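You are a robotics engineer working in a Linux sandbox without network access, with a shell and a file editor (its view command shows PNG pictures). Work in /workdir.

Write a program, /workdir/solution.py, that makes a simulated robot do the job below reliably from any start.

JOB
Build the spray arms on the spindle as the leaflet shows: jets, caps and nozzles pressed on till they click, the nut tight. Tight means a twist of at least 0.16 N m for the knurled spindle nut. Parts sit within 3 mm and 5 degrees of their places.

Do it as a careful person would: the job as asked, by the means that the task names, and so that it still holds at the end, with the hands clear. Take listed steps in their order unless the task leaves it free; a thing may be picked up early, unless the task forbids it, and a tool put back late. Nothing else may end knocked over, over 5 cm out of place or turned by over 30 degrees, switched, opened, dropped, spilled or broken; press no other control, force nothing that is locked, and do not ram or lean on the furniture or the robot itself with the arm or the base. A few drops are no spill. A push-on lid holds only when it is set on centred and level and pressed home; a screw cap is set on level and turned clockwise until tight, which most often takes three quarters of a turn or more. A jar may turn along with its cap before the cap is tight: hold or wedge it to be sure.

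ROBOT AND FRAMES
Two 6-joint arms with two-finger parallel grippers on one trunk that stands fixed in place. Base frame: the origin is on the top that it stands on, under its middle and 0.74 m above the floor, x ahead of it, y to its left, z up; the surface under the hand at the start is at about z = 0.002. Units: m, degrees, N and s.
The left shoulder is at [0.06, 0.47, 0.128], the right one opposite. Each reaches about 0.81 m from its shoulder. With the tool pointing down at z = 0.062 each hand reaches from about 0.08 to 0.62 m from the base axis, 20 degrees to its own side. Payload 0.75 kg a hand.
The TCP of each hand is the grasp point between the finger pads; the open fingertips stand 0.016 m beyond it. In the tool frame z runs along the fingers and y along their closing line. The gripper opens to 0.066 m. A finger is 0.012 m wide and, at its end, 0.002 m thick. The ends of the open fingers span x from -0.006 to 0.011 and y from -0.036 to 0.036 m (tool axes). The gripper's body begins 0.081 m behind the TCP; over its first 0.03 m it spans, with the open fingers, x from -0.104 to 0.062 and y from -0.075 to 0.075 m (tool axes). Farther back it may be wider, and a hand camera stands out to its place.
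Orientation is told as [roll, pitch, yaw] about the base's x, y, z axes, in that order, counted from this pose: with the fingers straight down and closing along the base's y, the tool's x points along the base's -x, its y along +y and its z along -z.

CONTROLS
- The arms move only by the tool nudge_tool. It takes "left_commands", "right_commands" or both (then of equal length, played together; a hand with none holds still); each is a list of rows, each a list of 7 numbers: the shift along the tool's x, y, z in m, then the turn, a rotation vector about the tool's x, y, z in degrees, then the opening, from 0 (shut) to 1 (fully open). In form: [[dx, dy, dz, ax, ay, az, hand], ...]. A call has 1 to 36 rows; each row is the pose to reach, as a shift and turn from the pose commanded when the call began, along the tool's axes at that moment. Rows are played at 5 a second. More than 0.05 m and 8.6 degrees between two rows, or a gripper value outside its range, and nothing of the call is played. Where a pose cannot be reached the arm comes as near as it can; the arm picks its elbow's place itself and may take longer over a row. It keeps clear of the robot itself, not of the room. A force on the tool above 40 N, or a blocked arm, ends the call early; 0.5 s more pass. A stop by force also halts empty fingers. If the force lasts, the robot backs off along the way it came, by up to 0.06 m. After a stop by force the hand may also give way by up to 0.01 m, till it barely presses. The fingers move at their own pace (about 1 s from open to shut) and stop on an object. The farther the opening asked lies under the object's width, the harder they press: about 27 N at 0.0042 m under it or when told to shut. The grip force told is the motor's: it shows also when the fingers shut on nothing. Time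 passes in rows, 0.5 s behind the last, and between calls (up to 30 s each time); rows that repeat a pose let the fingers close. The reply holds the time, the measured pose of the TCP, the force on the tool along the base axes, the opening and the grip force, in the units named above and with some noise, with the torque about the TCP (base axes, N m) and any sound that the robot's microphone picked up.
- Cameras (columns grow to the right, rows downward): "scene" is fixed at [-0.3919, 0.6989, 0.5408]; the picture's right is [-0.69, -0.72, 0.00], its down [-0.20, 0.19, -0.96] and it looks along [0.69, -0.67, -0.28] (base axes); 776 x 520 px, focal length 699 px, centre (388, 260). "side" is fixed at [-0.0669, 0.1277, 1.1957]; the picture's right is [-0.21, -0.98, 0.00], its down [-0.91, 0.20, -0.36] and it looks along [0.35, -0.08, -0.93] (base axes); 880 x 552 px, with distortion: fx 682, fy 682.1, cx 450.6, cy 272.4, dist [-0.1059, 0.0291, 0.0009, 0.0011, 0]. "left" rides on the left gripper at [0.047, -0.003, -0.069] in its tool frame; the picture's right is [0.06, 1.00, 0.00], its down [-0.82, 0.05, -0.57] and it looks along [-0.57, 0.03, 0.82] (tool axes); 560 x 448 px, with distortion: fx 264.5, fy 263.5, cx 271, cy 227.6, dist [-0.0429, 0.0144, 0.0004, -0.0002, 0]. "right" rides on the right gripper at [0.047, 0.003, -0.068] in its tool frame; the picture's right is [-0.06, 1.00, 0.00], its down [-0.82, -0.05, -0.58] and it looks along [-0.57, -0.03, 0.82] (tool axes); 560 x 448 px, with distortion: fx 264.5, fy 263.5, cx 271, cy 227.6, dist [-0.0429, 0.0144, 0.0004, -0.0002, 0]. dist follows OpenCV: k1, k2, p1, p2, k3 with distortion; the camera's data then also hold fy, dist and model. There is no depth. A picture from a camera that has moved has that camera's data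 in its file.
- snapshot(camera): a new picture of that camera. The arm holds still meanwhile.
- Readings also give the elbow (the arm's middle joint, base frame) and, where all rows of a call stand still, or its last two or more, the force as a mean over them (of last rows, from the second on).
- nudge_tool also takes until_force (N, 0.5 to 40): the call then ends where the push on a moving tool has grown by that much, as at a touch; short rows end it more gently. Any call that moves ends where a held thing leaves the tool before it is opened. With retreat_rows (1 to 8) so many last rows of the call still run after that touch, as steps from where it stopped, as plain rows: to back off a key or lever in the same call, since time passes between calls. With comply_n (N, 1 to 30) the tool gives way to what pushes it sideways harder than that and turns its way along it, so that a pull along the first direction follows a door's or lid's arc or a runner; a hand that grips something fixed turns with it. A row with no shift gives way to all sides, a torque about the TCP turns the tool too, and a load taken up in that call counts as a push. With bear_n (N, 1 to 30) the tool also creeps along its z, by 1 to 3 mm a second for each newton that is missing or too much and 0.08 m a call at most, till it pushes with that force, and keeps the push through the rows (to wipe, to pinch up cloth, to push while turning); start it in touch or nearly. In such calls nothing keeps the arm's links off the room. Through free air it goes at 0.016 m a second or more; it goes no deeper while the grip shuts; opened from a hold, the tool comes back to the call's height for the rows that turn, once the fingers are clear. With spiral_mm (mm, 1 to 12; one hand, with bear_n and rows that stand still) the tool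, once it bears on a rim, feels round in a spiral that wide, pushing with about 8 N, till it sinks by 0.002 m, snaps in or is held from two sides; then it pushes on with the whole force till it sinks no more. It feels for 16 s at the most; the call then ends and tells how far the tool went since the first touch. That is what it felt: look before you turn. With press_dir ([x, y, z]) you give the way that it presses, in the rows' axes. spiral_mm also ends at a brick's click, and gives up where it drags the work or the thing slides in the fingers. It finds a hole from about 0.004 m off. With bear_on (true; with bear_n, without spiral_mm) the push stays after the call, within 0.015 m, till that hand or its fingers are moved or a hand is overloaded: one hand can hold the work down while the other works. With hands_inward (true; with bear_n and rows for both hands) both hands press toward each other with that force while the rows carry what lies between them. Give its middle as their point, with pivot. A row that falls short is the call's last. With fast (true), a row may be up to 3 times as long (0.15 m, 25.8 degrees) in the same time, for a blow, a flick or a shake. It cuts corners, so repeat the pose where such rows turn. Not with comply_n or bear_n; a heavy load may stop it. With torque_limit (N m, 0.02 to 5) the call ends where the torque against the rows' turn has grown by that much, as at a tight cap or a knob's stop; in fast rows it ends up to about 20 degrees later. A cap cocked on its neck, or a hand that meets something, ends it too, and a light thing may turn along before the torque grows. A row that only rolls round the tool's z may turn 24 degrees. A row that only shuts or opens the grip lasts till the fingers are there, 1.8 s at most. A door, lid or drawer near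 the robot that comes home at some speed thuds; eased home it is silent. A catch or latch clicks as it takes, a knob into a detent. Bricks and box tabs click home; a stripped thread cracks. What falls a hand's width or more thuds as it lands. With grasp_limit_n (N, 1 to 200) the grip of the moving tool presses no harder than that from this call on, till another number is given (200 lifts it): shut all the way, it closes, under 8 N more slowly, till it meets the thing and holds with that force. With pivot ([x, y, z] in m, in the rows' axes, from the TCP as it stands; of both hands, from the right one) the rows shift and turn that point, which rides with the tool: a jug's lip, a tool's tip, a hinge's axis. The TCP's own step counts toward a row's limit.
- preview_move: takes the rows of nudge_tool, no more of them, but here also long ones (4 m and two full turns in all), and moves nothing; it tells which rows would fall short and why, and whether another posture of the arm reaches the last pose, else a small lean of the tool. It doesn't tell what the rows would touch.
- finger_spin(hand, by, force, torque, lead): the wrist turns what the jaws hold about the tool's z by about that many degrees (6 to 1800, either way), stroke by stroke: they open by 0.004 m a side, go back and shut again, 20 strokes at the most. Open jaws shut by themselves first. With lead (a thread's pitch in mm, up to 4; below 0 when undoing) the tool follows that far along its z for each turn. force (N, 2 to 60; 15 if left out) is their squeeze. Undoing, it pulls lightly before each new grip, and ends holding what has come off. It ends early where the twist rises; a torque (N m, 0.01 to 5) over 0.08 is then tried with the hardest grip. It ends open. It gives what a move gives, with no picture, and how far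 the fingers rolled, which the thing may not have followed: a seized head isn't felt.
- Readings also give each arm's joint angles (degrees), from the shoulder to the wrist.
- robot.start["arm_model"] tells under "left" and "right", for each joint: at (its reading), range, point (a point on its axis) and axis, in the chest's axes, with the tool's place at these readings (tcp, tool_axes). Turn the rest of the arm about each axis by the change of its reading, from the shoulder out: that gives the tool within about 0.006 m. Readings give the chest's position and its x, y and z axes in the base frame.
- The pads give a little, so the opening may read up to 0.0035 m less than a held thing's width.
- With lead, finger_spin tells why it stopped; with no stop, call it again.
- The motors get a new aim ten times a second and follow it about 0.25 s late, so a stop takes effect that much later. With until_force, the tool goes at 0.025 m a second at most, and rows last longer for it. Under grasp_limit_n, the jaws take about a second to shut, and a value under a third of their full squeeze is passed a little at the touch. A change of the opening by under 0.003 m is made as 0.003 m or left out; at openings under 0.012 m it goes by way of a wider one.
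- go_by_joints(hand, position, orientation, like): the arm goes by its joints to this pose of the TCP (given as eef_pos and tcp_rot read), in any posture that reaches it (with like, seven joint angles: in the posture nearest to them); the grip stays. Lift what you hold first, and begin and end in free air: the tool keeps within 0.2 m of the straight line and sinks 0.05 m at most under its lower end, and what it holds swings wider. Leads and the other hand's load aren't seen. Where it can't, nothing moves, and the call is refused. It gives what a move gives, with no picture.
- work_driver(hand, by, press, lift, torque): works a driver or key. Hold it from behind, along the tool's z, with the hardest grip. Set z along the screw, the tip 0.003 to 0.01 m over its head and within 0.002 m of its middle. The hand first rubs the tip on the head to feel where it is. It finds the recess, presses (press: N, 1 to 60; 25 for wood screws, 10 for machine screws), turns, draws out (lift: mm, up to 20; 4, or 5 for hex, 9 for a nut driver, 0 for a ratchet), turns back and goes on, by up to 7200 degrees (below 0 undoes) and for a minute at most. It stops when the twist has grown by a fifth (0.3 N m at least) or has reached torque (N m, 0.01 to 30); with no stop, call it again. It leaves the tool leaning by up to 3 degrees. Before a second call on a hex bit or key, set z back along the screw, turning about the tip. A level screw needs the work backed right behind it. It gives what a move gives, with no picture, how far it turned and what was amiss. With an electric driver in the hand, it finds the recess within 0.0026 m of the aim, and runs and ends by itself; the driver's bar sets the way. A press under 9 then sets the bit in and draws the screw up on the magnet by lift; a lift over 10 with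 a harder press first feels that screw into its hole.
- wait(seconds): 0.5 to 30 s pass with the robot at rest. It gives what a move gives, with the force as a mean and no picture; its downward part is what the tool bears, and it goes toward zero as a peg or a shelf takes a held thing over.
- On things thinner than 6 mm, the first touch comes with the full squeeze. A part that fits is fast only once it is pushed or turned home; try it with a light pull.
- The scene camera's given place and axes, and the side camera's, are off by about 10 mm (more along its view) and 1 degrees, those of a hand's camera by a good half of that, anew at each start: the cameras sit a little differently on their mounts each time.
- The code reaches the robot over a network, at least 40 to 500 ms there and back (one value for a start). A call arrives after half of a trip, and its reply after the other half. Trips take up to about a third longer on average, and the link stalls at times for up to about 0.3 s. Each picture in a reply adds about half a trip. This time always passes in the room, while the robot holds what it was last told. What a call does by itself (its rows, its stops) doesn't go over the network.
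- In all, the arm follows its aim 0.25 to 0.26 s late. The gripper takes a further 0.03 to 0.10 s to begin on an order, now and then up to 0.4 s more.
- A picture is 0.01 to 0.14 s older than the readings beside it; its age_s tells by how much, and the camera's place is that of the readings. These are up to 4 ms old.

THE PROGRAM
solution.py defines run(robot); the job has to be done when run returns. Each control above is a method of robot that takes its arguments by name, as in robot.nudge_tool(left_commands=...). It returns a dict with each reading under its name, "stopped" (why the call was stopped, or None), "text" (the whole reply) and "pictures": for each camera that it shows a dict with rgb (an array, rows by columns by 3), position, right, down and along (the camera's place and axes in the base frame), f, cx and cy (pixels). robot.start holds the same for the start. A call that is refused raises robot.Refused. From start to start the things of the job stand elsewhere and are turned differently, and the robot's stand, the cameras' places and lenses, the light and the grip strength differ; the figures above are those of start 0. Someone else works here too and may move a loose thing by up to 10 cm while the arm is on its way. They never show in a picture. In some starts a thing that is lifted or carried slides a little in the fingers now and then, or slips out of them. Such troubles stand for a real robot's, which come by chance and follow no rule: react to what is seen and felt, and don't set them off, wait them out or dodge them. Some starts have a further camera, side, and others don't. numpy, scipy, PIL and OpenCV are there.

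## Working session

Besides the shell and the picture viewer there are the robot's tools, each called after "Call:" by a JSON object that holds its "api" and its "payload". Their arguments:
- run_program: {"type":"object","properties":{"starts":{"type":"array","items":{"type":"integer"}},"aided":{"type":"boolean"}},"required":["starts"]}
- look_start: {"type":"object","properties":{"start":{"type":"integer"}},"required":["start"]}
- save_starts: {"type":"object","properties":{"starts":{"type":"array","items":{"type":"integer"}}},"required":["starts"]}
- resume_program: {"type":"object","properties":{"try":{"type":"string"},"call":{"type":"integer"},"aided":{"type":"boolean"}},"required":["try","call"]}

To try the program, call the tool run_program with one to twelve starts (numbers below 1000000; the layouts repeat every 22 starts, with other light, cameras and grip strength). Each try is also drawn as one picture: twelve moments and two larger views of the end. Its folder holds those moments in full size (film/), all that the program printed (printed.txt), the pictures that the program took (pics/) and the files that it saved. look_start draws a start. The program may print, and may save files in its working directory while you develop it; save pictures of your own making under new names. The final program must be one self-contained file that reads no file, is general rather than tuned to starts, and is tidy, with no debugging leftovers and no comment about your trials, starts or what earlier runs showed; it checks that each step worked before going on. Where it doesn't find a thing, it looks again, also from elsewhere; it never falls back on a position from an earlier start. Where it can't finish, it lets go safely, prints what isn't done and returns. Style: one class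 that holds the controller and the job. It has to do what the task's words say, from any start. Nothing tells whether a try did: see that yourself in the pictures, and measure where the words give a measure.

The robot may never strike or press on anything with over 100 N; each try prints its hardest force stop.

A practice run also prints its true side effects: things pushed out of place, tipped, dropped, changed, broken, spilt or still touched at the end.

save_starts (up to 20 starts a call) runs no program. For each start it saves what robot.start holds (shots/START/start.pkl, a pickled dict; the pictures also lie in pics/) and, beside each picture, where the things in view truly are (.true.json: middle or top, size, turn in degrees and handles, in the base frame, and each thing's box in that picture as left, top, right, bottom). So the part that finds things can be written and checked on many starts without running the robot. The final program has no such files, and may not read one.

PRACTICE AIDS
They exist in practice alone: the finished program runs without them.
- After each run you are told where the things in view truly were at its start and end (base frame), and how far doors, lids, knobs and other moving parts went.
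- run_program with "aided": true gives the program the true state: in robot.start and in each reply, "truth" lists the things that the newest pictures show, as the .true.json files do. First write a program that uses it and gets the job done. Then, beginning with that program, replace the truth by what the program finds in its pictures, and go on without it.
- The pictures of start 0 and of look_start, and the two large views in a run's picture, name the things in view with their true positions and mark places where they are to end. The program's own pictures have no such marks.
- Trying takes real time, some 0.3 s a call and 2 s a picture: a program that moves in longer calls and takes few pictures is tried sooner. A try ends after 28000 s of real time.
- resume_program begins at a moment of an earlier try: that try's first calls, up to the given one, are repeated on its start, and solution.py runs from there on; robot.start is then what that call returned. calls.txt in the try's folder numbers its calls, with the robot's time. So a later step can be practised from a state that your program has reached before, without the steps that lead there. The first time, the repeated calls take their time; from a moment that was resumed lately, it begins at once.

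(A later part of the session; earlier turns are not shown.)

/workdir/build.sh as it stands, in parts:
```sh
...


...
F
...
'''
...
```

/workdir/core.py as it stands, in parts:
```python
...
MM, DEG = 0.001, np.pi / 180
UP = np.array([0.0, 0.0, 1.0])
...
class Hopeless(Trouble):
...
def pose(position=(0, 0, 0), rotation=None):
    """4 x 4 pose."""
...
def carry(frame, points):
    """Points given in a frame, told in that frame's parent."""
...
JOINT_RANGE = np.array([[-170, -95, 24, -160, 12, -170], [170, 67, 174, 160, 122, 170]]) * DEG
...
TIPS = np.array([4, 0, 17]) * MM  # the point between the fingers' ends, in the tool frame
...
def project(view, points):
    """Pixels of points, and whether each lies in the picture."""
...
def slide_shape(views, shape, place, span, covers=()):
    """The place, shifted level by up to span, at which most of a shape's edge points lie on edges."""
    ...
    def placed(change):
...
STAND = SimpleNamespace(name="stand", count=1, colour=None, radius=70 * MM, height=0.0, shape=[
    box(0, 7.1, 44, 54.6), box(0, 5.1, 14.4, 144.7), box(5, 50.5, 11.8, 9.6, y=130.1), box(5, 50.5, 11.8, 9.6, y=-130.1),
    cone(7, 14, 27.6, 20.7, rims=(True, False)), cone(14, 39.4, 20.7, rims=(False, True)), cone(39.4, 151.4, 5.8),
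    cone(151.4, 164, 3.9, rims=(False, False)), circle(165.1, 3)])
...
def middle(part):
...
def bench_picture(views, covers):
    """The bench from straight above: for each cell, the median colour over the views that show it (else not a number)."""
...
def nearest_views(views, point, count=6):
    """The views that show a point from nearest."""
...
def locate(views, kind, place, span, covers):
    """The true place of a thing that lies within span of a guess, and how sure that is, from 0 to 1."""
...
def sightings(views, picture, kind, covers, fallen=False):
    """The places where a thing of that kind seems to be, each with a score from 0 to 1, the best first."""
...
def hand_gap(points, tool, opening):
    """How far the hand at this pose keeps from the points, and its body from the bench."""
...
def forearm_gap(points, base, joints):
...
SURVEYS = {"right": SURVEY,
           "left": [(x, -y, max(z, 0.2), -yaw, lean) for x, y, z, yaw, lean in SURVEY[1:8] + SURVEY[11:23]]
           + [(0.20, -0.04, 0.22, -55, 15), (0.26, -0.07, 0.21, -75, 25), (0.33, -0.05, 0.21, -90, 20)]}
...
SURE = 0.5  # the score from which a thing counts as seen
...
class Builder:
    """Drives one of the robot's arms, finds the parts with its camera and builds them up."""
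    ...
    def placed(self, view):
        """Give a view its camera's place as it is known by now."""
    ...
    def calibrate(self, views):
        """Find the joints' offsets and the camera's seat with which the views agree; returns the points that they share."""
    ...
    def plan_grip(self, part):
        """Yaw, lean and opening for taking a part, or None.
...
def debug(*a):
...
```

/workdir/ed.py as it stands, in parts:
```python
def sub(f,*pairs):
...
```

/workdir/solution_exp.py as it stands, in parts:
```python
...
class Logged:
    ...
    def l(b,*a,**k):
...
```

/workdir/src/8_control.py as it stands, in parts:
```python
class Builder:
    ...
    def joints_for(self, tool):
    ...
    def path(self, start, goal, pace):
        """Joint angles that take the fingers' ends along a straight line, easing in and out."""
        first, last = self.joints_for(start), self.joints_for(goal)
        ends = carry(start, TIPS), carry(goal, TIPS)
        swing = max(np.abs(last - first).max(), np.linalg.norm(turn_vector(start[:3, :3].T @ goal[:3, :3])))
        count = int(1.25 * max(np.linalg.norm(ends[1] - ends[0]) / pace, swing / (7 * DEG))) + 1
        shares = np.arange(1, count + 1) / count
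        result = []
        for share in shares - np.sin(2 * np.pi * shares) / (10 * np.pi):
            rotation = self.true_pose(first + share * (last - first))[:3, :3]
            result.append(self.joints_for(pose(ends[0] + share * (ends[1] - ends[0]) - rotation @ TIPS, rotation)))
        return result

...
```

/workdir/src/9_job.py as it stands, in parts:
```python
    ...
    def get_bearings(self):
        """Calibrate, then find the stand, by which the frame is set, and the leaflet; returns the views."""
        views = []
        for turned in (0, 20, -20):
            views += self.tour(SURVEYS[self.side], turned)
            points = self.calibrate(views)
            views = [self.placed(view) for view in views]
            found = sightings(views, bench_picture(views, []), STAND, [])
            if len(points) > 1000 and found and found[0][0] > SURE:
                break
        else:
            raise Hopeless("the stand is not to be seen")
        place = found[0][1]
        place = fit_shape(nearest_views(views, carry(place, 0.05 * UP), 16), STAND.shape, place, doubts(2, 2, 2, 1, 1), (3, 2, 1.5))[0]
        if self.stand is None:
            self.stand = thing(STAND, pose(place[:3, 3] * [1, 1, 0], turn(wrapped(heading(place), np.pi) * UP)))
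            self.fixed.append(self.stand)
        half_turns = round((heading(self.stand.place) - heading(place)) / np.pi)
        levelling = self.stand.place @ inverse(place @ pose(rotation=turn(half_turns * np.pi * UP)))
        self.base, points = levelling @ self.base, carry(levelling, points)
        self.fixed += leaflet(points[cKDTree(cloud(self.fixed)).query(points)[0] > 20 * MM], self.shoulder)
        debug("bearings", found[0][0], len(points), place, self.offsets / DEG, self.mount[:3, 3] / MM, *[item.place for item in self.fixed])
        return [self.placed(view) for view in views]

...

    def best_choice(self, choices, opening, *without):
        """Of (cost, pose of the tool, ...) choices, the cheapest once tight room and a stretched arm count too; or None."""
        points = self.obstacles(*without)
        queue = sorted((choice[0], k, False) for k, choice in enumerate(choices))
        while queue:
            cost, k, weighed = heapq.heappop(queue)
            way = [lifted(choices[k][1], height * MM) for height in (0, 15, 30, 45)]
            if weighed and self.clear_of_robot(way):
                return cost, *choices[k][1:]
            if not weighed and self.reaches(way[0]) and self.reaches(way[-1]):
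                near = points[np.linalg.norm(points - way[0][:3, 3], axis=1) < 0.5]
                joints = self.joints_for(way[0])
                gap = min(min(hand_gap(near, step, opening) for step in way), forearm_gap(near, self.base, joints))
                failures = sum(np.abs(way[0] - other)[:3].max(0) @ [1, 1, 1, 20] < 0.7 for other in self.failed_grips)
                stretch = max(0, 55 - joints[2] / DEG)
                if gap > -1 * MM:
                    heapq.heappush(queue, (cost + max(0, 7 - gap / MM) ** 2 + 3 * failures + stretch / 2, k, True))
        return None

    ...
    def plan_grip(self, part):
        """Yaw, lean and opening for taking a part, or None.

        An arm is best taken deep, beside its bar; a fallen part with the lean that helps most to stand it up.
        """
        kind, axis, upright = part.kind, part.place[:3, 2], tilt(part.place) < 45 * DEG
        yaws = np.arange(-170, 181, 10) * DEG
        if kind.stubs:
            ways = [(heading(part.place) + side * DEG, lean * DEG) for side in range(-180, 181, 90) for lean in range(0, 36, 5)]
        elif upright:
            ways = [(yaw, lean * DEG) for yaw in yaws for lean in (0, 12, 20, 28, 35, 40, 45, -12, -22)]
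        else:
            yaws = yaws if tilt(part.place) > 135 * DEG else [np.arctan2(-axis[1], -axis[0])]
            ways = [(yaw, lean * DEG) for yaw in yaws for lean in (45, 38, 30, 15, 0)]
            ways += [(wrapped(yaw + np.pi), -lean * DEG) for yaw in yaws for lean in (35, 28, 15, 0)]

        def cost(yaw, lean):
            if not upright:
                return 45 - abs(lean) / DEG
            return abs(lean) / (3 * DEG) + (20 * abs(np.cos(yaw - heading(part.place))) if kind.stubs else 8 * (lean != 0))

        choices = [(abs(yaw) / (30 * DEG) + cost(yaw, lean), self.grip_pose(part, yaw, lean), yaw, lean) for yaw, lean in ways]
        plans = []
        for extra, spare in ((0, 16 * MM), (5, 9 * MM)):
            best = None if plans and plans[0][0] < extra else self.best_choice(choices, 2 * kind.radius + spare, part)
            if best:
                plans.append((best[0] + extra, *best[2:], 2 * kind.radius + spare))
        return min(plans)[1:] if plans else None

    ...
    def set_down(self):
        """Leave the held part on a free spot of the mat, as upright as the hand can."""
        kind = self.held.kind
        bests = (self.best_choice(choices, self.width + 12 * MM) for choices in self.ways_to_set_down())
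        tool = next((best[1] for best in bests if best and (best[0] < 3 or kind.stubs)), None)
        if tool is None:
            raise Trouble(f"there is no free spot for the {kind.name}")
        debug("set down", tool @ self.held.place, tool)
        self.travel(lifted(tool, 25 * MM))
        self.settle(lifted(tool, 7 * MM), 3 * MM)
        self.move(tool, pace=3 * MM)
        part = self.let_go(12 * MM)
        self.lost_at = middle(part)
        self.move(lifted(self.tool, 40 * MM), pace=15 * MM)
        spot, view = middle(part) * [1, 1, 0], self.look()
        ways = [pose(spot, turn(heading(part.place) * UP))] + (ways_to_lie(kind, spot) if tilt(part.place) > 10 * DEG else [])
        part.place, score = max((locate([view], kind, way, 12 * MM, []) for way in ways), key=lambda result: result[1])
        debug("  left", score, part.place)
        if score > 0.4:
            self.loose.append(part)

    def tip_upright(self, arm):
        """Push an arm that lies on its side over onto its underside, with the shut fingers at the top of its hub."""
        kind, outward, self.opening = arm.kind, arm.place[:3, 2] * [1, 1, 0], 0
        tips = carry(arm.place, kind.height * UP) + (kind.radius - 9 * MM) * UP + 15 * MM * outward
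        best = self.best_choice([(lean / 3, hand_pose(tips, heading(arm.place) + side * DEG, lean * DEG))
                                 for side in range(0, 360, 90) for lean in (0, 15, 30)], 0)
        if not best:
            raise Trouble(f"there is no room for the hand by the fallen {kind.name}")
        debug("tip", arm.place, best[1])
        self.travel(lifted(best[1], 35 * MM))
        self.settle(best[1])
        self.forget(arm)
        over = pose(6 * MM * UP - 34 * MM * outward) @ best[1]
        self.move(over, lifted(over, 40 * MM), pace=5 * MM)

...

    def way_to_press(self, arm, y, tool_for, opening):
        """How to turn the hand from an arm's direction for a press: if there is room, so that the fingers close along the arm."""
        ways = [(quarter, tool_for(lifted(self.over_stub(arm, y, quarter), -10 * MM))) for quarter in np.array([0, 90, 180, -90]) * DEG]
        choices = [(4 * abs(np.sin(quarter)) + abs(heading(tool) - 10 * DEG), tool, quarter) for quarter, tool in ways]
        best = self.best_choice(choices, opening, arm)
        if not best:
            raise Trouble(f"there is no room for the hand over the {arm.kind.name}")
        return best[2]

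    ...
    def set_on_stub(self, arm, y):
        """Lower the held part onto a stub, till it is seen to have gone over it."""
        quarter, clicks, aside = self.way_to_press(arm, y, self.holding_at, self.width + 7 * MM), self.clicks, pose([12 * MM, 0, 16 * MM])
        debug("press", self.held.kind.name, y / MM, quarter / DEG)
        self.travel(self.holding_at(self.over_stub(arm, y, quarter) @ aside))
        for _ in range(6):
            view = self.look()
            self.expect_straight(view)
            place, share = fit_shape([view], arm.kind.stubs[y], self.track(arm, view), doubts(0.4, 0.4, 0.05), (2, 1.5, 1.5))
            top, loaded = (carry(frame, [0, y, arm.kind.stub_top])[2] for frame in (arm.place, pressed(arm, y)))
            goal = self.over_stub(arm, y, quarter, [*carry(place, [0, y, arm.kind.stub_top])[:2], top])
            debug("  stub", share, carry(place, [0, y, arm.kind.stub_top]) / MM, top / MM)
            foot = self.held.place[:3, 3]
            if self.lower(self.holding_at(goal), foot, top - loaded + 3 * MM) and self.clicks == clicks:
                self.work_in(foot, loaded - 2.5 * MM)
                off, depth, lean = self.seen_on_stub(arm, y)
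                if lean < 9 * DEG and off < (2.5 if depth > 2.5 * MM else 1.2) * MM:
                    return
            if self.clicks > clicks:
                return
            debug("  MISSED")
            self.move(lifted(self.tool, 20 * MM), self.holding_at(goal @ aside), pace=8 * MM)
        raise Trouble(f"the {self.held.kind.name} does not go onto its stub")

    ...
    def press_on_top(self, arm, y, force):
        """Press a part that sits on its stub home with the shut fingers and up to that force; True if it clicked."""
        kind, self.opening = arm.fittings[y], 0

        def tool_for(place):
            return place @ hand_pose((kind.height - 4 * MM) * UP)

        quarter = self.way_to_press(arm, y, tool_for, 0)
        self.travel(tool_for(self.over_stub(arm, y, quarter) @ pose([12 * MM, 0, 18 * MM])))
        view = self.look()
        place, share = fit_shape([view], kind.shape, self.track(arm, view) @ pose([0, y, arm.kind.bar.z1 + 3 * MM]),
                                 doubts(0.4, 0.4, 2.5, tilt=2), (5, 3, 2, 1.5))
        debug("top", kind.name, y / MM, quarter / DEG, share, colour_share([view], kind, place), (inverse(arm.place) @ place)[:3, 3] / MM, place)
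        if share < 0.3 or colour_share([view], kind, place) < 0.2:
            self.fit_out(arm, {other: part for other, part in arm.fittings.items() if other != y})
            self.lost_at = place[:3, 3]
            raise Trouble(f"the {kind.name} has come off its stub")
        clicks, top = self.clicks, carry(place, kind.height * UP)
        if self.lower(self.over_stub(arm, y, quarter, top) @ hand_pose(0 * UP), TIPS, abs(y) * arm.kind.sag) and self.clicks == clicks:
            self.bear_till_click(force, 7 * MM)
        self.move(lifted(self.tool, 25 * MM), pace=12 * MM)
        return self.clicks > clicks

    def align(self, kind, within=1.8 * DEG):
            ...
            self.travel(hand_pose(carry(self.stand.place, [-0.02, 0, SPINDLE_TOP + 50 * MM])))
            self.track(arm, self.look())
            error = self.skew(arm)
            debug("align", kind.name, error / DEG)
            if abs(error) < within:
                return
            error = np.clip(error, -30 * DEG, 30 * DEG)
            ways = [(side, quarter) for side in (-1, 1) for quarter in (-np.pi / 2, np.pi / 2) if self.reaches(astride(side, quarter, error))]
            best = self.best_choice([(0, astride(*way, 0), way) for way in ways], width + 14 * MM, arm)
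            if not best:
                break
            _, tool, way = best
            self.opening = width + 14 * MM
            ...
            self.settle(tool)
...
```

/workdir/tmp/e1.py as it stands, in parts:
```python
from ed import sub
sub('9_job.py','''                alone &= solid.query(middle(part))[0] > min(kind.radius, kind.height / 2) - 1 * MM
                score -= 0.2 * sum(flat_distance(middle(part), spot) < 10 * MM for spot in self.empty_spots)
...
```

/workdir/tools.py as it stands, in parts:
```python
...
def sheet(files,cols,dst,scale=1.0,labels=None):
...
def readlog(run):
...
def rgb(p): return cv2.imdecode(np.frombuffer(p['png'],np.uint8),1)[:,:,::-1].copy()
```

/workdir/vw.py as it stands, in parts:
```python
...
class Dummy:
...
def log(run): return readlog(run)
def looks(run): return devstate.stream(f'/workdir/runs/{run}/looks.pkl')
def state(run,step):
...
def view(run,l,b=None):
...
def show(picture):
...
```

```bash
cd /workdir && grep -n -B22 -A12 "STOP" runs/035_start71/debug.txt | cut -c1-220 | head -90; cat tmp/tr2.py; cat ed.py
```

```text
70-166     settle [0.74 -0.49 -0.83]
71-171   left 0.96 (239.9 -82.0 0.1 yaw -0.1 tilt 0.2)
72-171 pick rinse nozzle (407.6 -149.0 -0.3 yaw 0.0 tilt 0.9) 0.00 0.00 30.00
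73-174   seen 0.97 (407.7 -148.5 -0.3 yaw -0.0 tilt 0.1)
74-175     settle [0.13 -0.78 -1.33]
75-177   seen 0.92 (407.8 -148.4 -0.2 yaw -0.0 tilt 0.3)
76-178     settle [0.21 -0.08 -0.66]
77-180   seen 0.93 (407.7 -148.3 0.6 yaw -0.0 tilt 0.5)
78-180   at grip [0.19 0.05 -1.86]
79-183   gripped 0.98 [3.72 0.49 17.81] [0.62 0.05 -57.29] [0.06 -0.21 0.05]
80-186   held 0.98 [3.69 0.49 17.78] [0.72 0.08 -57.29] 13.00
81-186 set down (412.0 -470.0 0.8 yaw 0.0 tilt 0.1) (415.9 -470.5 18.5 yaw -0.0 tilt 179.3)
82-188     settle [0.17 -0.07 0.55]
83-193   left 0.97 (412.6 -470.7 -0.1 yaw 0.4 tilt 0.3)
84-193 pick rinse nozzle (305.1 -354.0 0.1 yaw 0.0 tilt 0.4) 0.00 0.00 30.00
85-196   seen 0.92 (305.5 -353.6 0.2 yaw 0.0 tilt 0.1)
86-197     settle [0.88 0.61 0.78]
87-199   seen 0.92 (305.8 -353.5 0.4 yaw 0.0 tilt 0.3)
88-200     settle [1.20 0.76 0.44]
89-202   seen 0.89 (305.9 -353.3 0.7 yaw 0.0 tilt 0.3)
90-202   at grip [1.17 0.58 -0.12]
91-205   gripped 0.87 [4.99 0.77 19.00] [0.12 -0.01 -57.30] [-0.02 0.07 0.04]
92:206 STOP stopped in row 3 (right hand): the force on the tool passed its limit at 53 N (the readings are from after the stop); the commanded pose is now the measured one [-11.60 -3.20 22.80]
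93-207 TROUBLE the hand met something
94-209 set down (372.0 -472.0 0.5 yaw -0.0 tilt 0.0) (377.0 -472.8 19.5 yaw -0.0 tilt 179.9)
95-211     settle [0.47 -0.46 1.44]
96-216   left 0.97 (376.6 -472.2 0.0 yaw 0.4 tilt 0.3)
97-216 pick bearing ring (182.3 -172.7 -2.2 yaw -0.0 tilt 2.3) 0.00 0.00 49.80
98-219   seen 0.96 (183.2 -172.1 -1.7 yaw 0.0 tilt 0.4)
99-220     settle [0.03 0.38 0.36]
100-222   seen 0.95 (183.2 -172.0 -1.6 yaw 0.0 tilt 0.5)
101-223     settle [0.31 0.90 0.81]
102-225   seen 0.87 (183.4 -171.7 -1.5 yaw 0.0 tilt 0.4)
103-225   at grip [0.39 0.59 0.30]
104-228   gripped 0.89 [5.39 0.54 18.98] [-0.16 -0.02 -57.30] [-0.17 -0.16 0.02]
import sys; sys.path.insert(0,'/workdir')
import devstate, numpy as np, tools
run,a,b=sys.argv[1],int(sys.argv[2]),int(sys.argv[3])
T=devstate.stream(f'/workdir/runs/{run}/trace.pkl'); L=tools.readlog(run)
np.set_printoptions(linewidth=250,suppress=True)
for t in T:
    if a<=t['n']<=b:
        print(t['n'],t['fn'][:5],len(L[t['n']][2].get('right_commands',[])),np.round(t['tips']*1000,1),'q',np.round(np.degrees(t['joints'][:5]),2),'e',np.round(np.degrees(t['aim']-t['joints'])[:5],2),'band',np.round(np.degrees(t['band'][:,1]),2),np.round(np.degrees(t['band'][:,2]),2))
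def sub(f,*pairs):
    s=open('/workdir/src/'+f).read()
    for a,b in zip(pairs[::2],pairs[1::2]):
        assert s.count(a)==1,(f,a,s.count(a))
        s=s.replace(a,b)
    open('/workdir/src/'+f,'w').write(s)
```

```bash
cd /workdir && grep -n -B12 -A14 "STOP" runs/035_start70/debug.txt | cut -c1-220 | head -70; for r in runs/03[245]_*; do echo $r $(grep -c STOP $r/debug.txt) $(grep -c TROUBLE $r/debug.txt); done
```

```text
220-446   seen 0.97 (421.4 -274.8 8.7 yaw 80.6 tilt 90.6)
221-447     settle [-0.55 0.70 -0.07]
222-449   seen 0.96 (421.4 -274.7 8.4 yaw 80.6 tilt 90.9)
223-449   at grip [-0.87 0.41 -0.02]
224-452   gripped 0.97 [-3.92 0.34 14.31] [55.58 -0.02 -13.91] [0.08 -0.36 -0.13]
225-455   held 0.87 [-3.93 0.33 14.25] [55.59 -0.02 -13.87] 15.60
226-455 set down (419.9 -480.0 6.3 yaw -0.0 tilt 44.0) (424.1 -480.3 20.4 yaw -0.0 tilt 148.0)
227-457     settle [0.18 1.04 -1.95]
228-462   left 0.00 (410.6 -469.5 -0.0 yaw 0.3 tilt 0.1)
229-483   sighting drive jet 0.78 (368.0 -496.1 8.3 yaw -145.5 tilt 85.3) True 1
230-483 found drive jet 0.78 (368.0 -496.1 8.3 yaw -145.5 tilt 85.3)
231-483 pick drive jet (368.0 -496.1 8.3 yaw -145.5 tilt 85.3) 34.51 -35.00 32.80
232:484 STOP True [-11.90 -2.30 -9.50]
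233-485 TROUBLE the hand met something
234:488 STOP True [-5.90 -1.70 -8.10]
235-489 TROUBLE the hand met something
236:492 STOP True [-4.30 -1.70 -5.00]
237-493 TROUBLE the hand met something
238:496 STOP True [-4.10 -1.30 -4.30]
239-497 TROUBLE the hand met something
240:500 STOP True [-3.00 -1.00 -2.90]
241-501 TROUBLE the hand met something
242:504 STOP True [-4.50 -1.10 -3.70]
243-505 TROUBLE the hand met something
244:508 STOP True [-3.00 -0.40 -3.80]
245-509 TROUBLE the hand met something
runs/032_start23 0 3
runs/032_start25 0 3
runs/032_start26 0 1
runs/032_start27 0 2
runs/032_start29 0 0
runs/032_start32 1 2
runs/032_start34 0 0
runs/032_start35 0 9
runs/032_start37 0 1
runs/032_start43 0 0
runs/034_start44 0 2
runs/034_start46 0 0
runs/034_start50 1 0
runs/034_start52 0 1
runs/034_start53 2 1
runs/034_start55 0 8
runs/034_start58 1 3
runs/034_start60 0 3
runs/034_start61 0 2
runs/034_start62 1 2
runs/034_start63 0 2
runs/034_start64 0 0
runs/035_start66 0 5
runs/035_start67 0 7
runs/035_start68 0 9
runs/035_start69 0 6
runs/035_start70 7 10
runs/035_start71 1 3
runs/035_start72 0 14
runs/035_start73 0 6
runs/035_start74 0 7
runs/035_start75 0 2
```

```bash
cd /workdir && python tmp/tr2.py 035_start71 198 208; python - <<'F'
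import tools,cv2
L=tools.readlog('035_start71')
for i in range(196,207):
    n,name,kw,r=L[i]
    print(n,name,{k:r[k] for k in ('right_gripper_width','right_ft_force','right_torque','right_gripper_force') if k in r})
    if name=='nudge_tool' and i in(202,205): print(r['text'][:900])
ims=[tools.rgb(L[i][3]['pictures']['right'])[:,:,::-1] for i in range(192,212) if L[i][1]=='snapshot']
tools.sheet(ims[:4],2,'tmp/o.png')
F
grep -h "STOP\|TROUBLE" runs/034_*/debug.txt runs/032_*/debug.txt | cut -c1-200
```

```text
199 p 6 [ 306.8 -352.7    4.1] q [ 25.29  -0.04 133.25  -3.06  44.59] e [-0.13 -0.3   0.17  0.22 -0.34] band [-1.1  -0.19] [-0.87 -0.1 ]
202 p 1 [ 306.6 -353.9    3. ] q [ 25.12  -0.06 133.55  -3.13  44.22] e [ 0.03 -0.28 -0.13  0.29  0.03] band [-1.09 -0.2 ] [-0.87 -0.1 ]
206 p 0 [ 303.7 -354.     9.6] q [ 25.35  -1.19 133.27  -3.1   46.1 ] e [-0.07 -0.6  -0.56  0.08  0.1 ] band [-1.08 -0.2 ] [-0.87 -0.1 ]
208 p 4 [ 304.4 -353.    39.8] q [ 25.41  -5.28 130.61  -2.91  52.66] e [ 0.01 -1.1  -0.72  0.02  0.31] band [-1.03 -0.2 ] [-0.87 -0.1 ]
196 nudge_tool {'right_gripper_width': 0.03, 'right_ft_force': [1.5, -1.3, 4.4], 'right_torque': [-0.17, 0.26, 0.0], 'right_gripper_force': 0.0}
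197 wait {'right_gripper_width': 0.03, 'right_ft_force': [0.5, -0.1, 4.4], 'right_torque': [-0.18, 0.24, 0.0], 'right_gripper_force': 0.0}
198 snapshot {}
199 nudge_tool {'right_gripper_width': 0.03, 'right_ft_force': [1.2, 0.1, 4.3], 'right_torque': [-0.19, 0.23, 0.02], 'right_gripper_force': 0.0}
200 wait {'right_gripper_width': 0.03, 'right_ft_force': [0.6, 0.6, 4.8], 'right_torque': [-0.19, 0.21, 0.0], 'right_gripper_force': 0.0}
201 snapshot {}
202 nudge_tool {'right_gripper_width': 0.0149, 'right_ft_force': [2.3, 1.1, 6.2], 'right_torque': [-0.25, 0.23, -0.03], 'right_gripper_force': 32.9}
clock: 259.1
left_eef_pos: [0.301, 0.4701, 0.3244]
left_tcp_rot: [0.1, 1.0, -0.2]
left_ft_force: [0.3, 0.3, 0.4]
left_mean force: [-0.15, -0.15, -0.09]
left_torque: [0.0, -0.02, 0.0]
left_gripper_width: 0.066
left_gripper_force: 0.1
left_joint angles: [0.1, -18.9, 0.0, 90.9, -0.1, 109.0, -0.2]
left_elbow: [0.0192, 0.4701, 0.4308]
right_eef_pos: [0.3213, -0.3559, 0.0219]
right_tcp_rot: [-1.1, -3.0, 2.1]
right_ft_force: [2.3, 1.1, 6.2]
right_mean force: [1.74, 0.73, 5.76]
right_torque: [-0.25, 0.23, -0.03]
right_gripper_width: 0.0149
right_gripper_force: 32.9
right_joint angles: [25.1, 0.0, 0.0, 133.5, -3.0, 44.2, 25.1]
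right_elbow: [0.114, -0.445, 0.428]
right joints allow a turn about the tool's z of: [150.0, -200.0]
chest position: [0.0, -0.0, 0.1281]
chest axes: [[1.0, 0.0, 0.0001], [0.0, 1.0, -0.0001], [-0.0001, 0.0001, 1.0]]
203 wait {'right_gripper_width': 0.0149, 'right_ft_force': [2.0, 0.3, 5.5], 'right_torque': [-0.23, 0.23, -0.06], 'right_gripper_force': 33.2}
204 snapshot {}
205 nudge_tool {'right_gripper_width': 0.0138, 'right_ft_force': [-11.6, -3.2, 22.8], 'right_torque': [-0.01, -0.19, -0.12], 'right_gripper_force': 32.8}
clock: 261.4
left_eef_pos: [0.301, 0.47, 0.3244]
left_tcp_rot: [0.1, 1.0, -0.2]
left_ft_force: [-0.3, -0.1, -0.5]
left_torque: [-0.05, 0.01, 0.04]
left_gripper_width: 0.066
left_gripper_force: 0.0
left_joint angles: [0.1, -18.9, 0.0, 90.9, -0.1, 109.0, -0.2]
left_elbow: [0.0192, 0.4701, 0.4308]
right_eef_pos: [0.3186, -0.3561, 0.0285]
right_tcp_rot: [-1.3, -2.5, 1.8]
right_ft_force: [-11.6, -3.2, 22.8]
right_torque: [-0.01, -0.19, -0.12]
right_gripper_width: 0.0138
right_gripper_force: 32.8
right_joint angles: [25.3, -1.1, 0.0, 133.2, -3.0, 46.2, 25.5]
right_elbow: [0.1081, -0.447, 0.4289]
right joints allow a turn about the tool's z of: [150.0, -200.0]
chest position: [0.0, -0.0, 0.1281]
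chest axes: [[1.0, -0.0001, 0.0002], [0.0001, 1.0, -0.0003], [-0.0002, 0.0003, 1.0]]
stops so far: 1, the hardest at 53 N
stopped in row 3 (right hand): the force on the tool passed its limit at 53 N (t
206 go_by_joints {'right_gripper_width': 0.0134, 'right_ft_force': [-5.4, -1.5, -4.3], 'right_torque': [0.12, -0.23, 0.04], 'right_gripper_force': 32.9}
346 TROUBLE the wash jet is no longer where it was
669 TROUBLE the rinse nozzle has shifted in the fingers
664 STOP stopped in row 2 (right hand): the force on the tool passed its limit at 40 N (the readings are from after the stop); the commanded pose is now the measured one [1.50 0.80 3.60]
535 TROUBLE the bearing ring catches on the spindle
647 STOP stopped in row 3 (right hand): the force on the tool passed its limit at 40 N (the readings are from after the stop); the commanded pose is now the measured one [1.30 -0.30 3.40]
692 TROUBLE the rinse arm is not to be seen on the spindle
852 STOP stopped in row 3 (right hand): the force on the tool passed its limit at 40 N (the readings are from after the stop); the commanded pose is now the measured one [0.90 -0.70 5.20]
567 TROUBLE the fingers missed the spacer sleeve
660 TROUBLE the spacer sleeve is out of reach
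687 TROUBLE the spacer sleeve is out of reach
717 TROUBLE the spacer sleeve is no longer where it was
900 TROUBLE the spacer sleeve is out of reach
927 TROUBLE the spacer sleeve is out of reach
954 TROUBLE the spacer sleeve is out of reach
981 TROUBLE the spacer sleeve is out of reach
105 TROUBLE the drive jet is no longer where it was
703 TROUBLE the rinse nozzle has shifted in the fingers
823 STOP stopped in row 2 (right hand): the force on the tool passed its limit at 40 N (the readings are from after the stop); the commanded pose is now the measured one [0.90 1.70 2.60]
947 TROUBLE the spindle nut has shifted in the fingers
368 TROUBLE the wash arm catches on the spindle
402 TROUBLE the wash arm catches on the spindle
440 TROUBLE the wash arm catches on the spindle
246 TROUBLE the wash arm has slipped out of the fingers
506 TROUBLE the wash jet has shifted in the fingers
172 TROUBLE the hand does not get to its place
708 TROUBLE the rinse nozzle has shifted in the fingers
810 STOP stopped in row 3 (right hand): the force on the tool passed its limit at 40 N (the readings are from after the stop); the commanded pose is now the measured one [-5.20 -3.20 -0.40]
292 TROUBLE the flushing cap has shifted in the fingers
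400 TROUBLE the drive jet is no longer where it was
171 TROUBLE the fingers missed the wash arm
293 TROUBLE the flushing cap has shifted in the fingers
580 TROUBLE the spacer sleeve is no longer where it was
265 TROUBLE the hand does not get to its place
547 TROUBLE the wash jet is no longer where it was
763 TROUBLE the rinse nozzle has shifted in the fingers
327 TROUBLE the hand does not get to its place
405 TROUBLE the hand does not get to its place
958 TROUBLE the rinse nozzle has shifted in the fingers
276 TROUBLE the flushing cap has shifted in the fingers
328 TROUBLE the flushing cap is no longer where it was
975 STOP stopped in row 3 (right hand): the force on the tool passed its limit at 40 N (the readings are from after the stop); the commanded pose is now the measured one [-0.30 1.30 1.70]
132 TROUBLE the bearing ring is no longer where it was
210 TROUBLE the wash arm has slipped out of the fingers
390 TROUBLE no wash arm is to be seen
570 TROUBLE no wash arm is to be seen
750 TROUBLE no wash arm is to be seen
930 TROUBLE no wash arm is to be seen
1110 TROUBLE no wash arm is to be seen
1290 TROUBLE no wash arm is to be seen
1470 TROUBLE no wash arm is to be seen
691 TROUBLE the rinse nozzle has shifted in the fingers
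```

```bash
cd /workdir && grep -c "stand is not to be seen" runs/035_*/debug.txt; cat > tmp/hs.py <<'F'
from vw import *
for run in sys.argv[1:]:
    L=[l for l in looks(run) if l.get('side')=='left'][:len(SURVEYS['left'])]
    if not L: continue
    r=Dummy(); r.start=log(run)[0][3]; r.start=dict(r.start); r.start['pictures']={k:{**p,'rgb':None} for k,p in r.start['pictures'].items()}
    h=Builder(r,'left')
    V=[view(run,l,h) for l in L]
    pts=h.calibrate(V); V=[h.placed(v) for v in V]
    stand=L[0]['stand']
    print(run,len(pts),[s[0] for s in L[0]['stack']],np.round(stand[:3,3]/MM))
    pic=bench_picture(V,[])
    for s,p in sightings(V,pic,STAND,[]): debug('  ',s,p)
    near=nearest_views(V,stand[:3,3]+10*MM*UP)
    debug('  near',len(near),[np.linalg.norm(v.camera[:3,3]-stand[:3,3]) for v in near])
    p=slide_shape(near,STAND.shape,stand,50*MM); debug('  slide',p)
    debug('  loc',*locate(near,STAND,p,10*MM,[])[::-1])
    cv2.imwrite(f'tmp/h_{run}.png',show(pic))
F
PYTHONPATH=. python tmp/hs.py 035_start67 035_start69 035_start72 035_start74 035_start68 033_start16 034_start60
```

```text
runs/035_start66/debug.txt:0
runs/035_start67/debug.txt:1
runs/035_start68/debug.txt:0
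runs/035_start69/debug.txt:2
runs/035_start70/debug.txt:0
runs/035_start71/debug.txt:0
runs/035_start72/debug.txt:2
runs/035_start73/debug.txt:0
runs/035_start74/debug.txt:2
runs/035_start75/debug.txt:0Traceback (most recent call last):
  File "/workdir/tmp/hs.py", line 1, in <module>
    from vw import *
  File "/workdir/vw.py", line 3, in <module>
    import core as c, numpy as np, cv2, devstate, glob
  File "/workdir/core.py", line 7, in <module>
    import cv2
ModuleNotFoundError: No module named 'cv2'
```

```bash
cd /workdir && echo $PYTHONPATH; PYTHONPATH=$PYTHONPATH:. python tmp/hs.py 035_start67 035_start69 035_start72 035_start74 035_start68 033_start16 034_start60
```

```text
035_start67 5699 ['bearing ring', 'wash arm', 'spacer sleeve', 'bearing ring', 'rinse arm'] [ 341. -223.    0.]
    0.26 (358.4 -226.2 4.4 yaw 0.6 tilt 0.5)
    0.05 (313.5 179.8 0.1 yaw -90.2 tilt 1.0)
   near 5 [0.36 0.36 0.38 0.40 0.41]
   slide (360.9 -228.0 0.0 yaw 0.9 tilt 0.0)
   loc 0.26 (358.4 -226.2 4.4 yaw 0.6 tilt 0.6)
035_start69 2918 ['bearing ring', 'wash arm'] [ 340. -228.    0.]
    0.39 (346.4 -230.5 1.9 yaw 0.1 tilt 0.2)
    0.04 (306.4 174.9 2.0 yaw 85.9 tilt 0.5)
   near 5 [0.35 0.35 0.36 0.39 0.40]
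   slide (344.8 -227.6 0.0 yaw 0.3 tilt 0.0)
   loc 0.39 (346.5 -230.5 1.9 yaw 0.1 tilt 0.2)
035_start72 4332 ['bearing ring', 'wash arm'] [ 355. -240.    0.]
    0.38 (349.8 -225.5 4.6 yaw 0.6 tilt 0.4)
    0.06 (306.7 180.1 0.3 yaw -90.7 tilt 1.1)
   near 6 [0.39 0.39 0.40 0.41 0.43 0.46]
   slide (349.6 -229.7 0.0 yaw -1.5 tilt 0.0)
   loc 0.38 (349.9 -225.7 4.4 yaw 0.5 tilt 0.4)
035_start74 4531 ['bearing ring', 'wash arm'] [ 335. -221.    0.]
    0.38 (345.3 -226.8 4.9 yaw 0.6 tilt 0.6)
    0.06 (301.3 176.8 2.5 yaw 87.3 tilt 0.6)
   near 5 [0.37 0.37 0.38 0.40 0.41]
   slide (344.9 -230.5 0.0 yaw 1.4 tilt 0.0)
   loc 0.38 (345.3 -226.9 4.9 yaw 0.6 tilt 0.6)
033_start16 4296 [] [ 349. -238.    0.]
    0.82 (346.4 -227.3 1.9 yaw 0.3 tilt 0.1)
    0.06 (304.8 177.6 1.7 yaw 86.8 tilt 0.8)
   near 6 [0.38 0.39 0.39 0.41 0.43 0.45]
   slide (348.5 -232.6 0.0 yaw -1.0 tilt 0.0)
   loc 0.82 (346.4 -227.3 1.9 yaw 0.3 tilt 0.1)
034_start60 3955 [] [ 348. -237.    0.]
    0.87 (347.0 -228.1 3.2 yaw 0.3 tilt 0.4)
    0.07 (303.8 177.8 1.7 yaw -90.5 tilt 0.8)
   near 6 [0.39 0.39 0.40 0.42 0.43 0.46]
   slide (348.4 -232.0 0.0 yaw -1.0 tilt 0.0)
   loc 0.86 (347.0 -228.1 3.2 yaw 0.3 tilt 0.4)
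```

```bash
cd /workdir && python - <<'F'
from ed import sub
sub('9_job.py',
"found and found[0][0] > SURE:", "found and found[0][0] > (SURE / 3 if self.stack else SURE):",
'''    def best_choice(self, choices, opening, *without):
        """Of (cost, pose of the tool, ...) choices, the cheapest once tight room and a stretched arm count too; or None."""
''','''    def best_choice(self, choices, width, spare, *without):
        """Of (cost, pose of the tool, ...) choices, the cheapest once tight room and a stretched arm count too; or None.

        The fingers need room at the width of what they hold, and opened by the spare.
        """
''',
'''                gap = min(min(hand_gap(near, step, opening) for step in way), forearm_gap(near, self.base, joints))
''','''                gaps = [hand_gap(near, step, opening) for step in way for opening in {width, width + spare}]
                gap = min(*gaps, forearm_gap(near, self.base, joints))
''',
"self.best_choice(choices, 2 * kind.radius + spare, part)", "self.best_choice(choices, 2 * kind.radius, spare, part)",
"self.best_choice(choices, self.width + 12 * MM)", "self.best_choice(choices, self.width, 12 * MM)",
"for lean in (0, 15, 30)], 0)", "for lean in (0, 15, 30)], 0, 0)",
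"def way_to_press(self, arm, y, tool_for, opening):", "def way_to_press(self, arm, y, tool_for, width, spare):",
"best = self.best_choice(choices, opening, arm)", "best = self.best_choice(choices, width, spare, arm)",
"self.holding_at, self.width + 7 * MM)", "self.holding_at, self.width, 7 * MM)",
"self.way_to_press(arm, y, tool_for, 0)", "self.way_to_press(arm, y, tool_for, 0, 0)",
"for way in ways], width + 14 * MM, arm)", "for way in ways], width, 14 * MM, arm)",
)
sub('8_control.py',
'''            result.append(self.joints_for(pose(ends[0] + share * (ends[1] - ends[0]) - rotation @ TIPS, rotation)))
''','''            joints = self.joints_for(pose(ends[0] + share * (ends[1] - ends[0]) - rotation @ TIPS, rotation))
            result.append(np.minimum(joints, JOINT_RANGE[1]))
''',
'''        """Joint angles that take the fingers' ends along a straight line, easing in and out."""''',
'''        """Joint angles that take the fingers' ends along a straight line, as far as their range allows, easing in and out."""''')
F
grep -n "best_choice" src/*.py; sh build.sh; cat tmp/fd2.py | head -30
```

```text
src/9_job.py:152:    def best_choice(self, choices, width, spare, *without):
src/9_job.py:208:            best = None if plans and plans[0][0] < extra else self.best_choice(choices, 2 * kind.radius, spare, part)
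src/9_job.py:321:        bests = (self.best_choice(choices, self.width, 12 * MM) for choices in self.ways_to_set_down())
src/9_job.py:343:        best = self.best_choice([(lean / 3, hand_pose(tips, heading(arm.place) + side * DEG, lean * DEG))
src/9_job.py:523:        best = self.best_choice(choices, width, spare, arm)
src/9_job.py:623:            best = self.best_choice([(0, astride(*way, 0), way) for way in ways], width, 14 * MM, arm)
from vw import *
import io,time,pickle
c.LOG=io.StringIO()
for run in sorted(d.split('/')[-1] for d in glob.glob('runs/03[34]_*')):
    b,V=survey(run); old=b.loose; b.loose=[]; b.empty_spots=[]; t=time.time(); c.LOG=io.StringIO()
    st=sightings(V,bench_picture(V,[]),STAND,[])
    pic=b.take_stock(V,KINDS)
    sc=[float(l.split('(')[0].split()[-1]) for l in c.LOG.getvalue().splitlines()]
    d=max(min(flat_distance(middle(p),middle(q)) for q in b.loose if q.kind is p.kind) for p in old)
    fs=plain_cells(pic,b.stand.place[:3,3])
    print(run,'stand',np.round([s for s,_ in st[:2]],2),len(b.loose),'min',min(sc),'moved %.1f'%(d/MM),'free',len(fs),np.round(fs.min(0)/MM),np.round(fs.max(0)/MM),'%.0fs'%(time.time()-t),flush=True)
```

```bash
cd /workdir && cat > tmp/pl.py <<'F'
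from vw import *
import time
Builder.clear_of_robot=lambda s,w: True
hg=c.hand_gap
for run in sorted(d.split('/')[-1] for d in glob.glob('runs/03[45]_*')):
    b=state(run,1); b.empty_spots=[]; out=[]; t=time.time()
    for p in b.loose:
        new=b.plan_grip(p)
        c.hand_gap=lambda pts,tool,o: hg(pts,tool,o) if o>2*p.kind.radius+1e-6 else 1.0
        old=b.plan_grip(p); c.hand_gap=hg
        if new!=old or not new: out.append((p.kind.name,np.round(middle(p)[:2]/MM).tolist(),old and np.round(np.array(old)/[DEG,DEG,MM]).tolist(),new and np.round(np.array(new)/[DEG,DEG,MM]).tolist()))
    print(run,'%.0fs'%(time.time()-t),out,flush=True)
F
python tmp/pl.py
```

```text
034_start44 4s []
034_start46 5s []
034_start50 1s []
034_start52 2s []
034_start53 3s []
034_start55 4s []
034_start58 2s []
034_start60 6s [('drive jet', [609.0, -3.0], None, None)]
034_start61 2s []
034_start62 4s []
034_start63 12s []
034_start64 16s []
035_start66 4s []
035_start67 4s []
035_start68 5s []
035_start69 3s [('thrust washer', [368.0, -380.0], [-20.0, 0.0, 46.0], [-30.0, 0.0, 46.0])]
035_start70 4s []
035_start71 7s [('drive jet', [344.0, -62.0], [60.0, 0.0, 33.0], [80.0, 0.0, 33.0]), ('rinse nozzle', [305.0, -354.0], [0.0, 0.0, 30.0], [0.0, 20.0, 30.0])]
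035_start72 1s []
035_start73 2s []
035_start74 2s []
035_start75 3s []
```

```bash
cd /workdir && for r in 68 72; do echo == $r; grep -v "settle\|  seen\|track\|sink\|bear\|miss\|wiggle\|stub\|at grip\|down \[\|SHIFT\|  held" runs/035_start$r/debug.txt | cut -c1-170 | awk '/DROP flush/{f=1} f{print; n++} n>48{exit}'; done
```

```text
== 68
311 DROP flushing cap (228.1 -211.7 94.0 yaw -0.0 tilt 0.7)
313 TROUBLE the flushing cap has slipped out of the fingers
337   sighting flushing cap 1.00 (236.7 -146.5 16.9 yaw 0.0 tilt 177.7) True 0
337 found flushing cap 1.00 (236.7 -146.5 16.9 yaw 0.0 tilt 177.7)
337   sighting flushing cap 0.95 (242.6 46.5 -0.1 yaw 0.0 tilt 1.5) False 0
337 pick flushing cap (236.7 -146.5 16.9 yaw 0.0 tilt 177.7) -70.00 45.00 37.80
341 TROUBLE the flushing cap is no longer where it was
365   sighting flushing cap 0.98 (207.6 -138.7 15.0 yaw -0.0 tilt 178.6) True 0
365 found flushing cap 0.98 (207.6 -138.7 15.0 yaw -0.0 tilt 178.6)
365   sighting flushing cap 0.90 (242.7 46.6 0.1 yaw 0.0 tilt 2.6) False 0
365 pick flushing cap (207.6 -138.7 15.0 yaw -0.0 tilt 178.6) -30.00 45.00 37.80
379   gripped 0.70 [-2.56 0.37 6.30] [40.39 -0.05 40.64] [-0.07 -0.33 -0.01]
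382 set down (278.0 -74.8 14.4 yaw 90.1 tilt 103.4) (278.6 -73.6 21.2 yaw 90.0 tilt 148.0)
389   left 1.00 (276.9 -70.2 10.5 yaw 91.2 tilt 91.3)
389 pick flushing cap (276.9 -70.2 10.5 yaw 91.2 tilt 91.3) -88.75 -15.00 37.80
401   gripped 0.91 [12.59 0.52 14.03] [-55.19 -0.00 -15.40] [-0.42 -0.18 -0.12]
404 set down (271.8 -86.0 6.3 yaw -0.0 tilt 32.4) (271.8 -86.6 25.2 yaw -0.0 tilt 138.0)
411   left 0.85 (266.7 -88.1 15.9 yaw -0.0 tilt 179.4)
411 pick flushing cap (266.7 -88.1 15.9 yaw -0.0 tilt 179.4) 10.00 38.00 37.80
423   gripped 0.40 [-2.16 0.47 5.48] [33.34 0.02 46.60] [-0.66 -0.23 -0.20]
426 set down (278.0 -75.4 16.2 yaw 90.0 tilt 113.0) (278.2 -74.3 21.9 yaw 90.0 tilt 148.0)
433   left 0.81 (279.5 -88.2 10.1 yaw -89.3 tilt 88.7)
433 pick flushing cap (279.5 -88.2 10.1 yaw -89.3 tilt 88.7) -89.27 38.00 37.80
445   gripped 0.92 [-4.10 0.36 15.72] [45.95 -0.03 -34.23] [-0.29 -0.34 0.08]
448 set down (278.0 -82.2 4.1 yaw 90.0 tilt 19.4) (278.1 -76.8 20.0 yaw 90.0 tilt 148.0)
455   left 0.77 (279.6 -81.1 15.6 yaw -0.0 tilt 178.0)
455 pick flushing cap (279.6 -81.1 15.6 yaw -0.0 tilt 178.0) -50.00 45.00 37.80
467   gripped 0.44 [-4.06 0.47 5.96] [42.57 -0.06 38.35] [-0.09 -0.23 -0.11]
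470 set down (278.0 -74.7 14.0 yaw 90.0 tilt 101.4) (278.3 -75.2 20.5 yaw 90.0 tilt 148.0)
477   left 0.91 (277.0 -91.9 10.1 yaw -93.0 tilt 89.9)
477 TROUBLE the flushing cap will not sit straight in the fingers
480 pick flushing cap (277.0 -91.9 10.1 yaw -93.0 tilt 89.9) -92.99 38.00 37.80
492   gripped 0.82 [-3.67 0.31 15.67] [45.60 0.01 -34.69] [0.14 -0.39 0.04]
495 set down (278.0 -82.0 4.3 yaw 90.0 tilt 20.4) (278.4 -76.6 19.7 yaw 90.0 tilt 148.0)
502   left 0.77 (277.1 -80.2 15.7 yaw -0.0 tilt 178.1)
502 pick flushing cap (277.1 -80.2 15.7 yaw -0.0 tilt 178.1) -50.00 45.00 37.80
514   gripped 0.60 [-3.09 0.76 5.41] [38.85 0.03 42.12] [-0.63 0.06 -0.03]
517 set down (278.0 -74.7 14.0 yaw 90.0 tilt 101.6) (278.8 -74.9 20.4 yaw 90.0 tilt 148.0)
524   left 0.86 (283.6 -73.5 10.5 yaw 90.0 tilt 89.0)
524 pick flushing cap (283.6 -73.5 10.5 yaw 90.0 tilt 89.0) 89.98 15.00 30.80
536   gripped 0.65 [-3.44 0.27 15.04] [53.74 0.01 -19.86] [-0.36 -0.43 0.07]
539 set down (278.0 -79.0 7.1 yaw 90.0 tilt 37.7) (278.2 -73.9 21.9 yaw 90.0 tilt 148.0)
546   left 1.00 (278.0 -71.4 16.7 yaw -0.0 tilt 179.8)
546 pick flushing cap (278.0 -71.4 16.7 yaw -0.0 tilt 179.8) -30.00 45.00 37.80
558   gripped 0.83 [-2.18 0.49 5.47] [40.32 -0.08 40.71] [-0.05 -0.21 -0.00]
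561 set down (278.0 -74.8 14.4 yaw 90.1 tilt 103.2) (278.2 -73.8 20.2 yaw 90.0 tilt 148.0)
568   left 0.98 (279.5 -70.8 10.6 yaw 89.4 tilt 91.2)
568 pick flushing cap (279.5 -70.8 10.6 yaw 89.4 tilt 91.2) 89.41 15.00 37.80
580   gripped 0.84 [-6.83 0.38 12.81] [55.74 -0.00 -13.28] [-0.39 -0.32 0.12]
== 72
222 DROP flushing cap (302.8 -109.2 77.7 yaw 0.1 tilt 1.6)
224 TROUBLE the flushing cap has slipped out of the fingers
248   sighting flushing cap 0.94 (317.3 -70.6 16.9 yaw 0.0 tilt 178.9) True 0
248 found flushing cap 0.94 (317.3 -70.6 16.9 yaw 0.0 tilt 178.9)
248   sighting flushing cap 0.93 (282.8 -327.0 -0.2 yaw -0.0 tilt 0.3) False 0
248 pick flushing cap (317.3 -70.6 16.9 yaw 0.0 tilt 178.9) 0.00 45.00 37.80
260   gripped 0.84 [-3.00 0.56 5.27] [40.14 0.05 40.89] [-0.02 -0.14 -0.00]
263 set down (286.4 -66.3 14.3 yaw 119.9 tilt 103.1) (287.0 -65.7 20.6 yaw 120.0 tilt 148.0)
270   left 0.99 (284.9 -64.2 11.2 yaw 120.0 tilt 94.3)
270 pick flushing cap (284.9 -64.2 11.2 yaw 120.0 tilt 94.3) 119.98 0.00 37.80
282   gripped 0.98 [-5.91 0.54 10.30] [57.17 -0.00 3.79] [-0.02 -0.16 0.21]
285 set down (287.0 -67.3 10.0 yaw 120.0 tilt 61.2) (287.2 -66.6 22.2 yaw 120.0 tilt 148.0)
292   left 0.03 (311.2 -86.1 10.9 yaw -2.6 tilt 90.7)
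314   sighting flushing cap 0.98 (304.2 -101.5 16.5 yaw -0.0 tilt 179.4) True 0
314 found flushing cap 0.98 (304.2 -101.5 16.5 yaw -0.0 tilt 179.4)
314   sighting flushing cap 0.94 (283.2 -326.8 0.1 yaw -0.0 tilt 0.2) False 0
314 pick flushing cap (304.2 -101.5 16.5 yaw -0.0 tilt 179.4) 0.00 45.00 37.80
326   gripped 0.68 [-2.30 0.50 6.50] [40.30 -0.01 40.73] [0.09 -0.20 0.03]
329 set down (286.4 -66.3 14.3 yaw 120.0 tilt 103.1) (286.0 -64.8 21.2 yaw 120.0 tilt 148.0)
336   left 0.90 (284.0 -62.5 10.7 yaw 120.2 tilt 90.7)
336 pick flushing cap (284.0 -62.5 10.7 yaw 120.2 tilt 90.7) -59.83 0.00 37.80
348   gripped 0.86 [13.43 0.40 11.85] [-57.30 0.00 -0.26] [-0.18 -0.30 0.15]
351 set down (283.4 -76.0 8.6 yaw -0.0 tilt 48.1) (285.4 -76.4 26.4 yaw -0.0 tilt 138.0)
358   left 0.16 (291.8 -69.4 10.9 yaw 95.0 tilt 86.3)
379   sighting flushing cap 0.98 (310.9 -79.1 16.2 yaw 0.0 tilt 178.9) True 0
379 found flushing cap 0.98 (310.9 -79.1 16.2 yaw 0.0 tilt 178.9)
379   sighting flushing cap 0.93 (283.2 -327.1 -0.4 yaw -0.0 tilt 0.5) False 0
379 pick flushing cap (310.9 -79.1 16.2 yaw 0.0 tilt 178.9) 0.00 45.00 37.80
391   gripped 0.71 [-2.97 0.50 5.19] [40.25 0.07 40.78] [-0.01 -0.20 -0.01]
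394 set down (286.4 -66.3 14.3 yaw 119.9 tilt 102.9) (286.6 -65.9 20.5 yaw 120.0 tilt 148.0)
401   left 0.90 (281.9 -63.0 10.5 yaw 119.6 tilt 90.4)
401 TROUBLE the flushing cap will not sit straight in the fingers
404 pick flushing cap (281.9 -63.0 10.5 yaw 119.6 tilt 90.4) -60.39 0.00 37.80
416   gripped 0.94 [12.85 0.39 10.45] [-57.30 0.00 -0.27] [-0.01 -0.31 0.16]
419 set down (277.5 -70.0 8.6 yaw 0.0 tilt 47.7) (279.9 -70.3 25.0 yaw -0.0 tilt 138.0)
426   left 0.13 (295.4 -61.4 11.3 yaw 93.5 tilt 89.3)
447   sighting flushing cap 0.94 (282.9 -327.0 -0.3 yaw 0.0 tilt 0.4) False 0
447   sighting flushing cap 0.92 (314.5 -71.7 16.2 yaw 0.0 tilt 179.1) True 0
447 found flushing cap 0.92 (314.5 -71.7 16.2 yaw 0.0 tilt 179.1)
447 pick flushing cap (314.5 -71.7 16.2 yaw 0.0 tilt 179.1) 0.00 45.00 37.80
459   gripped 0.79 [-2.84 0.63 6.04] [40.30 -0.04 40.73] [-0.09 -0.07 -0.00]
462 set down (286.4 -66.3 14.3 yaw 120.0 tilt 102.8) (286.7 -65.2 21.2 yaw 120.0 tilt 148.0)
469   left 0.89 (286.5 -62.1 10.8 yaw 119.5 tilt 90.8)
469 pick flushing cap (286.5 -62.1 10.8 yaw 119.5 tilt 90.8) -60.54 0.00 37.80
483   gripped 0.83 [12.19 0.38 11.54] [-57.29 0.00 -0.46] [-0.12 -0.32 0.19]
486 set down (283.4 -76.0 8.6 yaw 0.0 tilt 48.3) (284.6 -76.3 25.4 yaw -0.0 tilt 138.0)
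493   left 0.13 (300.1 -72.3 11.1 yaw 92.1 tilt 89.0)
514   sighting flushing cap 1.00 (322.3 -82.3 16.7 yaw 0.0 tilt 179.1) True 0
514 found flushing cap 1.00 (322.3 -82.3 16.7 yaw 0.0 tilt 179.1)
```

```bash
cd /workdir && cat > tmp/bo.py <<'F'
from vw import *
ims=[]
for run,ns in(('035_start68',(368,392,436,483,527)),('035_start70',(440,443)),('035_start72',(273,339))):
    for l in looks(run):
        if any(0<=l['n']-n<3 for n in ns) and l['part']:
            v=view(run,l); p=project(v,carry(l['part'][1],8*MM*UP)[None])[0][0].astype(int)
            im=cv2.copyMakeBorder(v.rgb[:,:,::-1],60,60,60,60,0)[p[1]+10:p[1]+110,p[0]+10:p[0]+110]
            im=cv2.resize(im,None,fx=3,fy=3,interpolation=cv2.INTER_CUBIC); cv2.putText(im,f"{run[-2:]} {l['n']}",(3,15),0,.5,(0,0,255)); ims.append(im)
sheet(ims,5,'tmp/o.png'); print(len(ims))
F
python tmp/bo.py
```

```text
8
```

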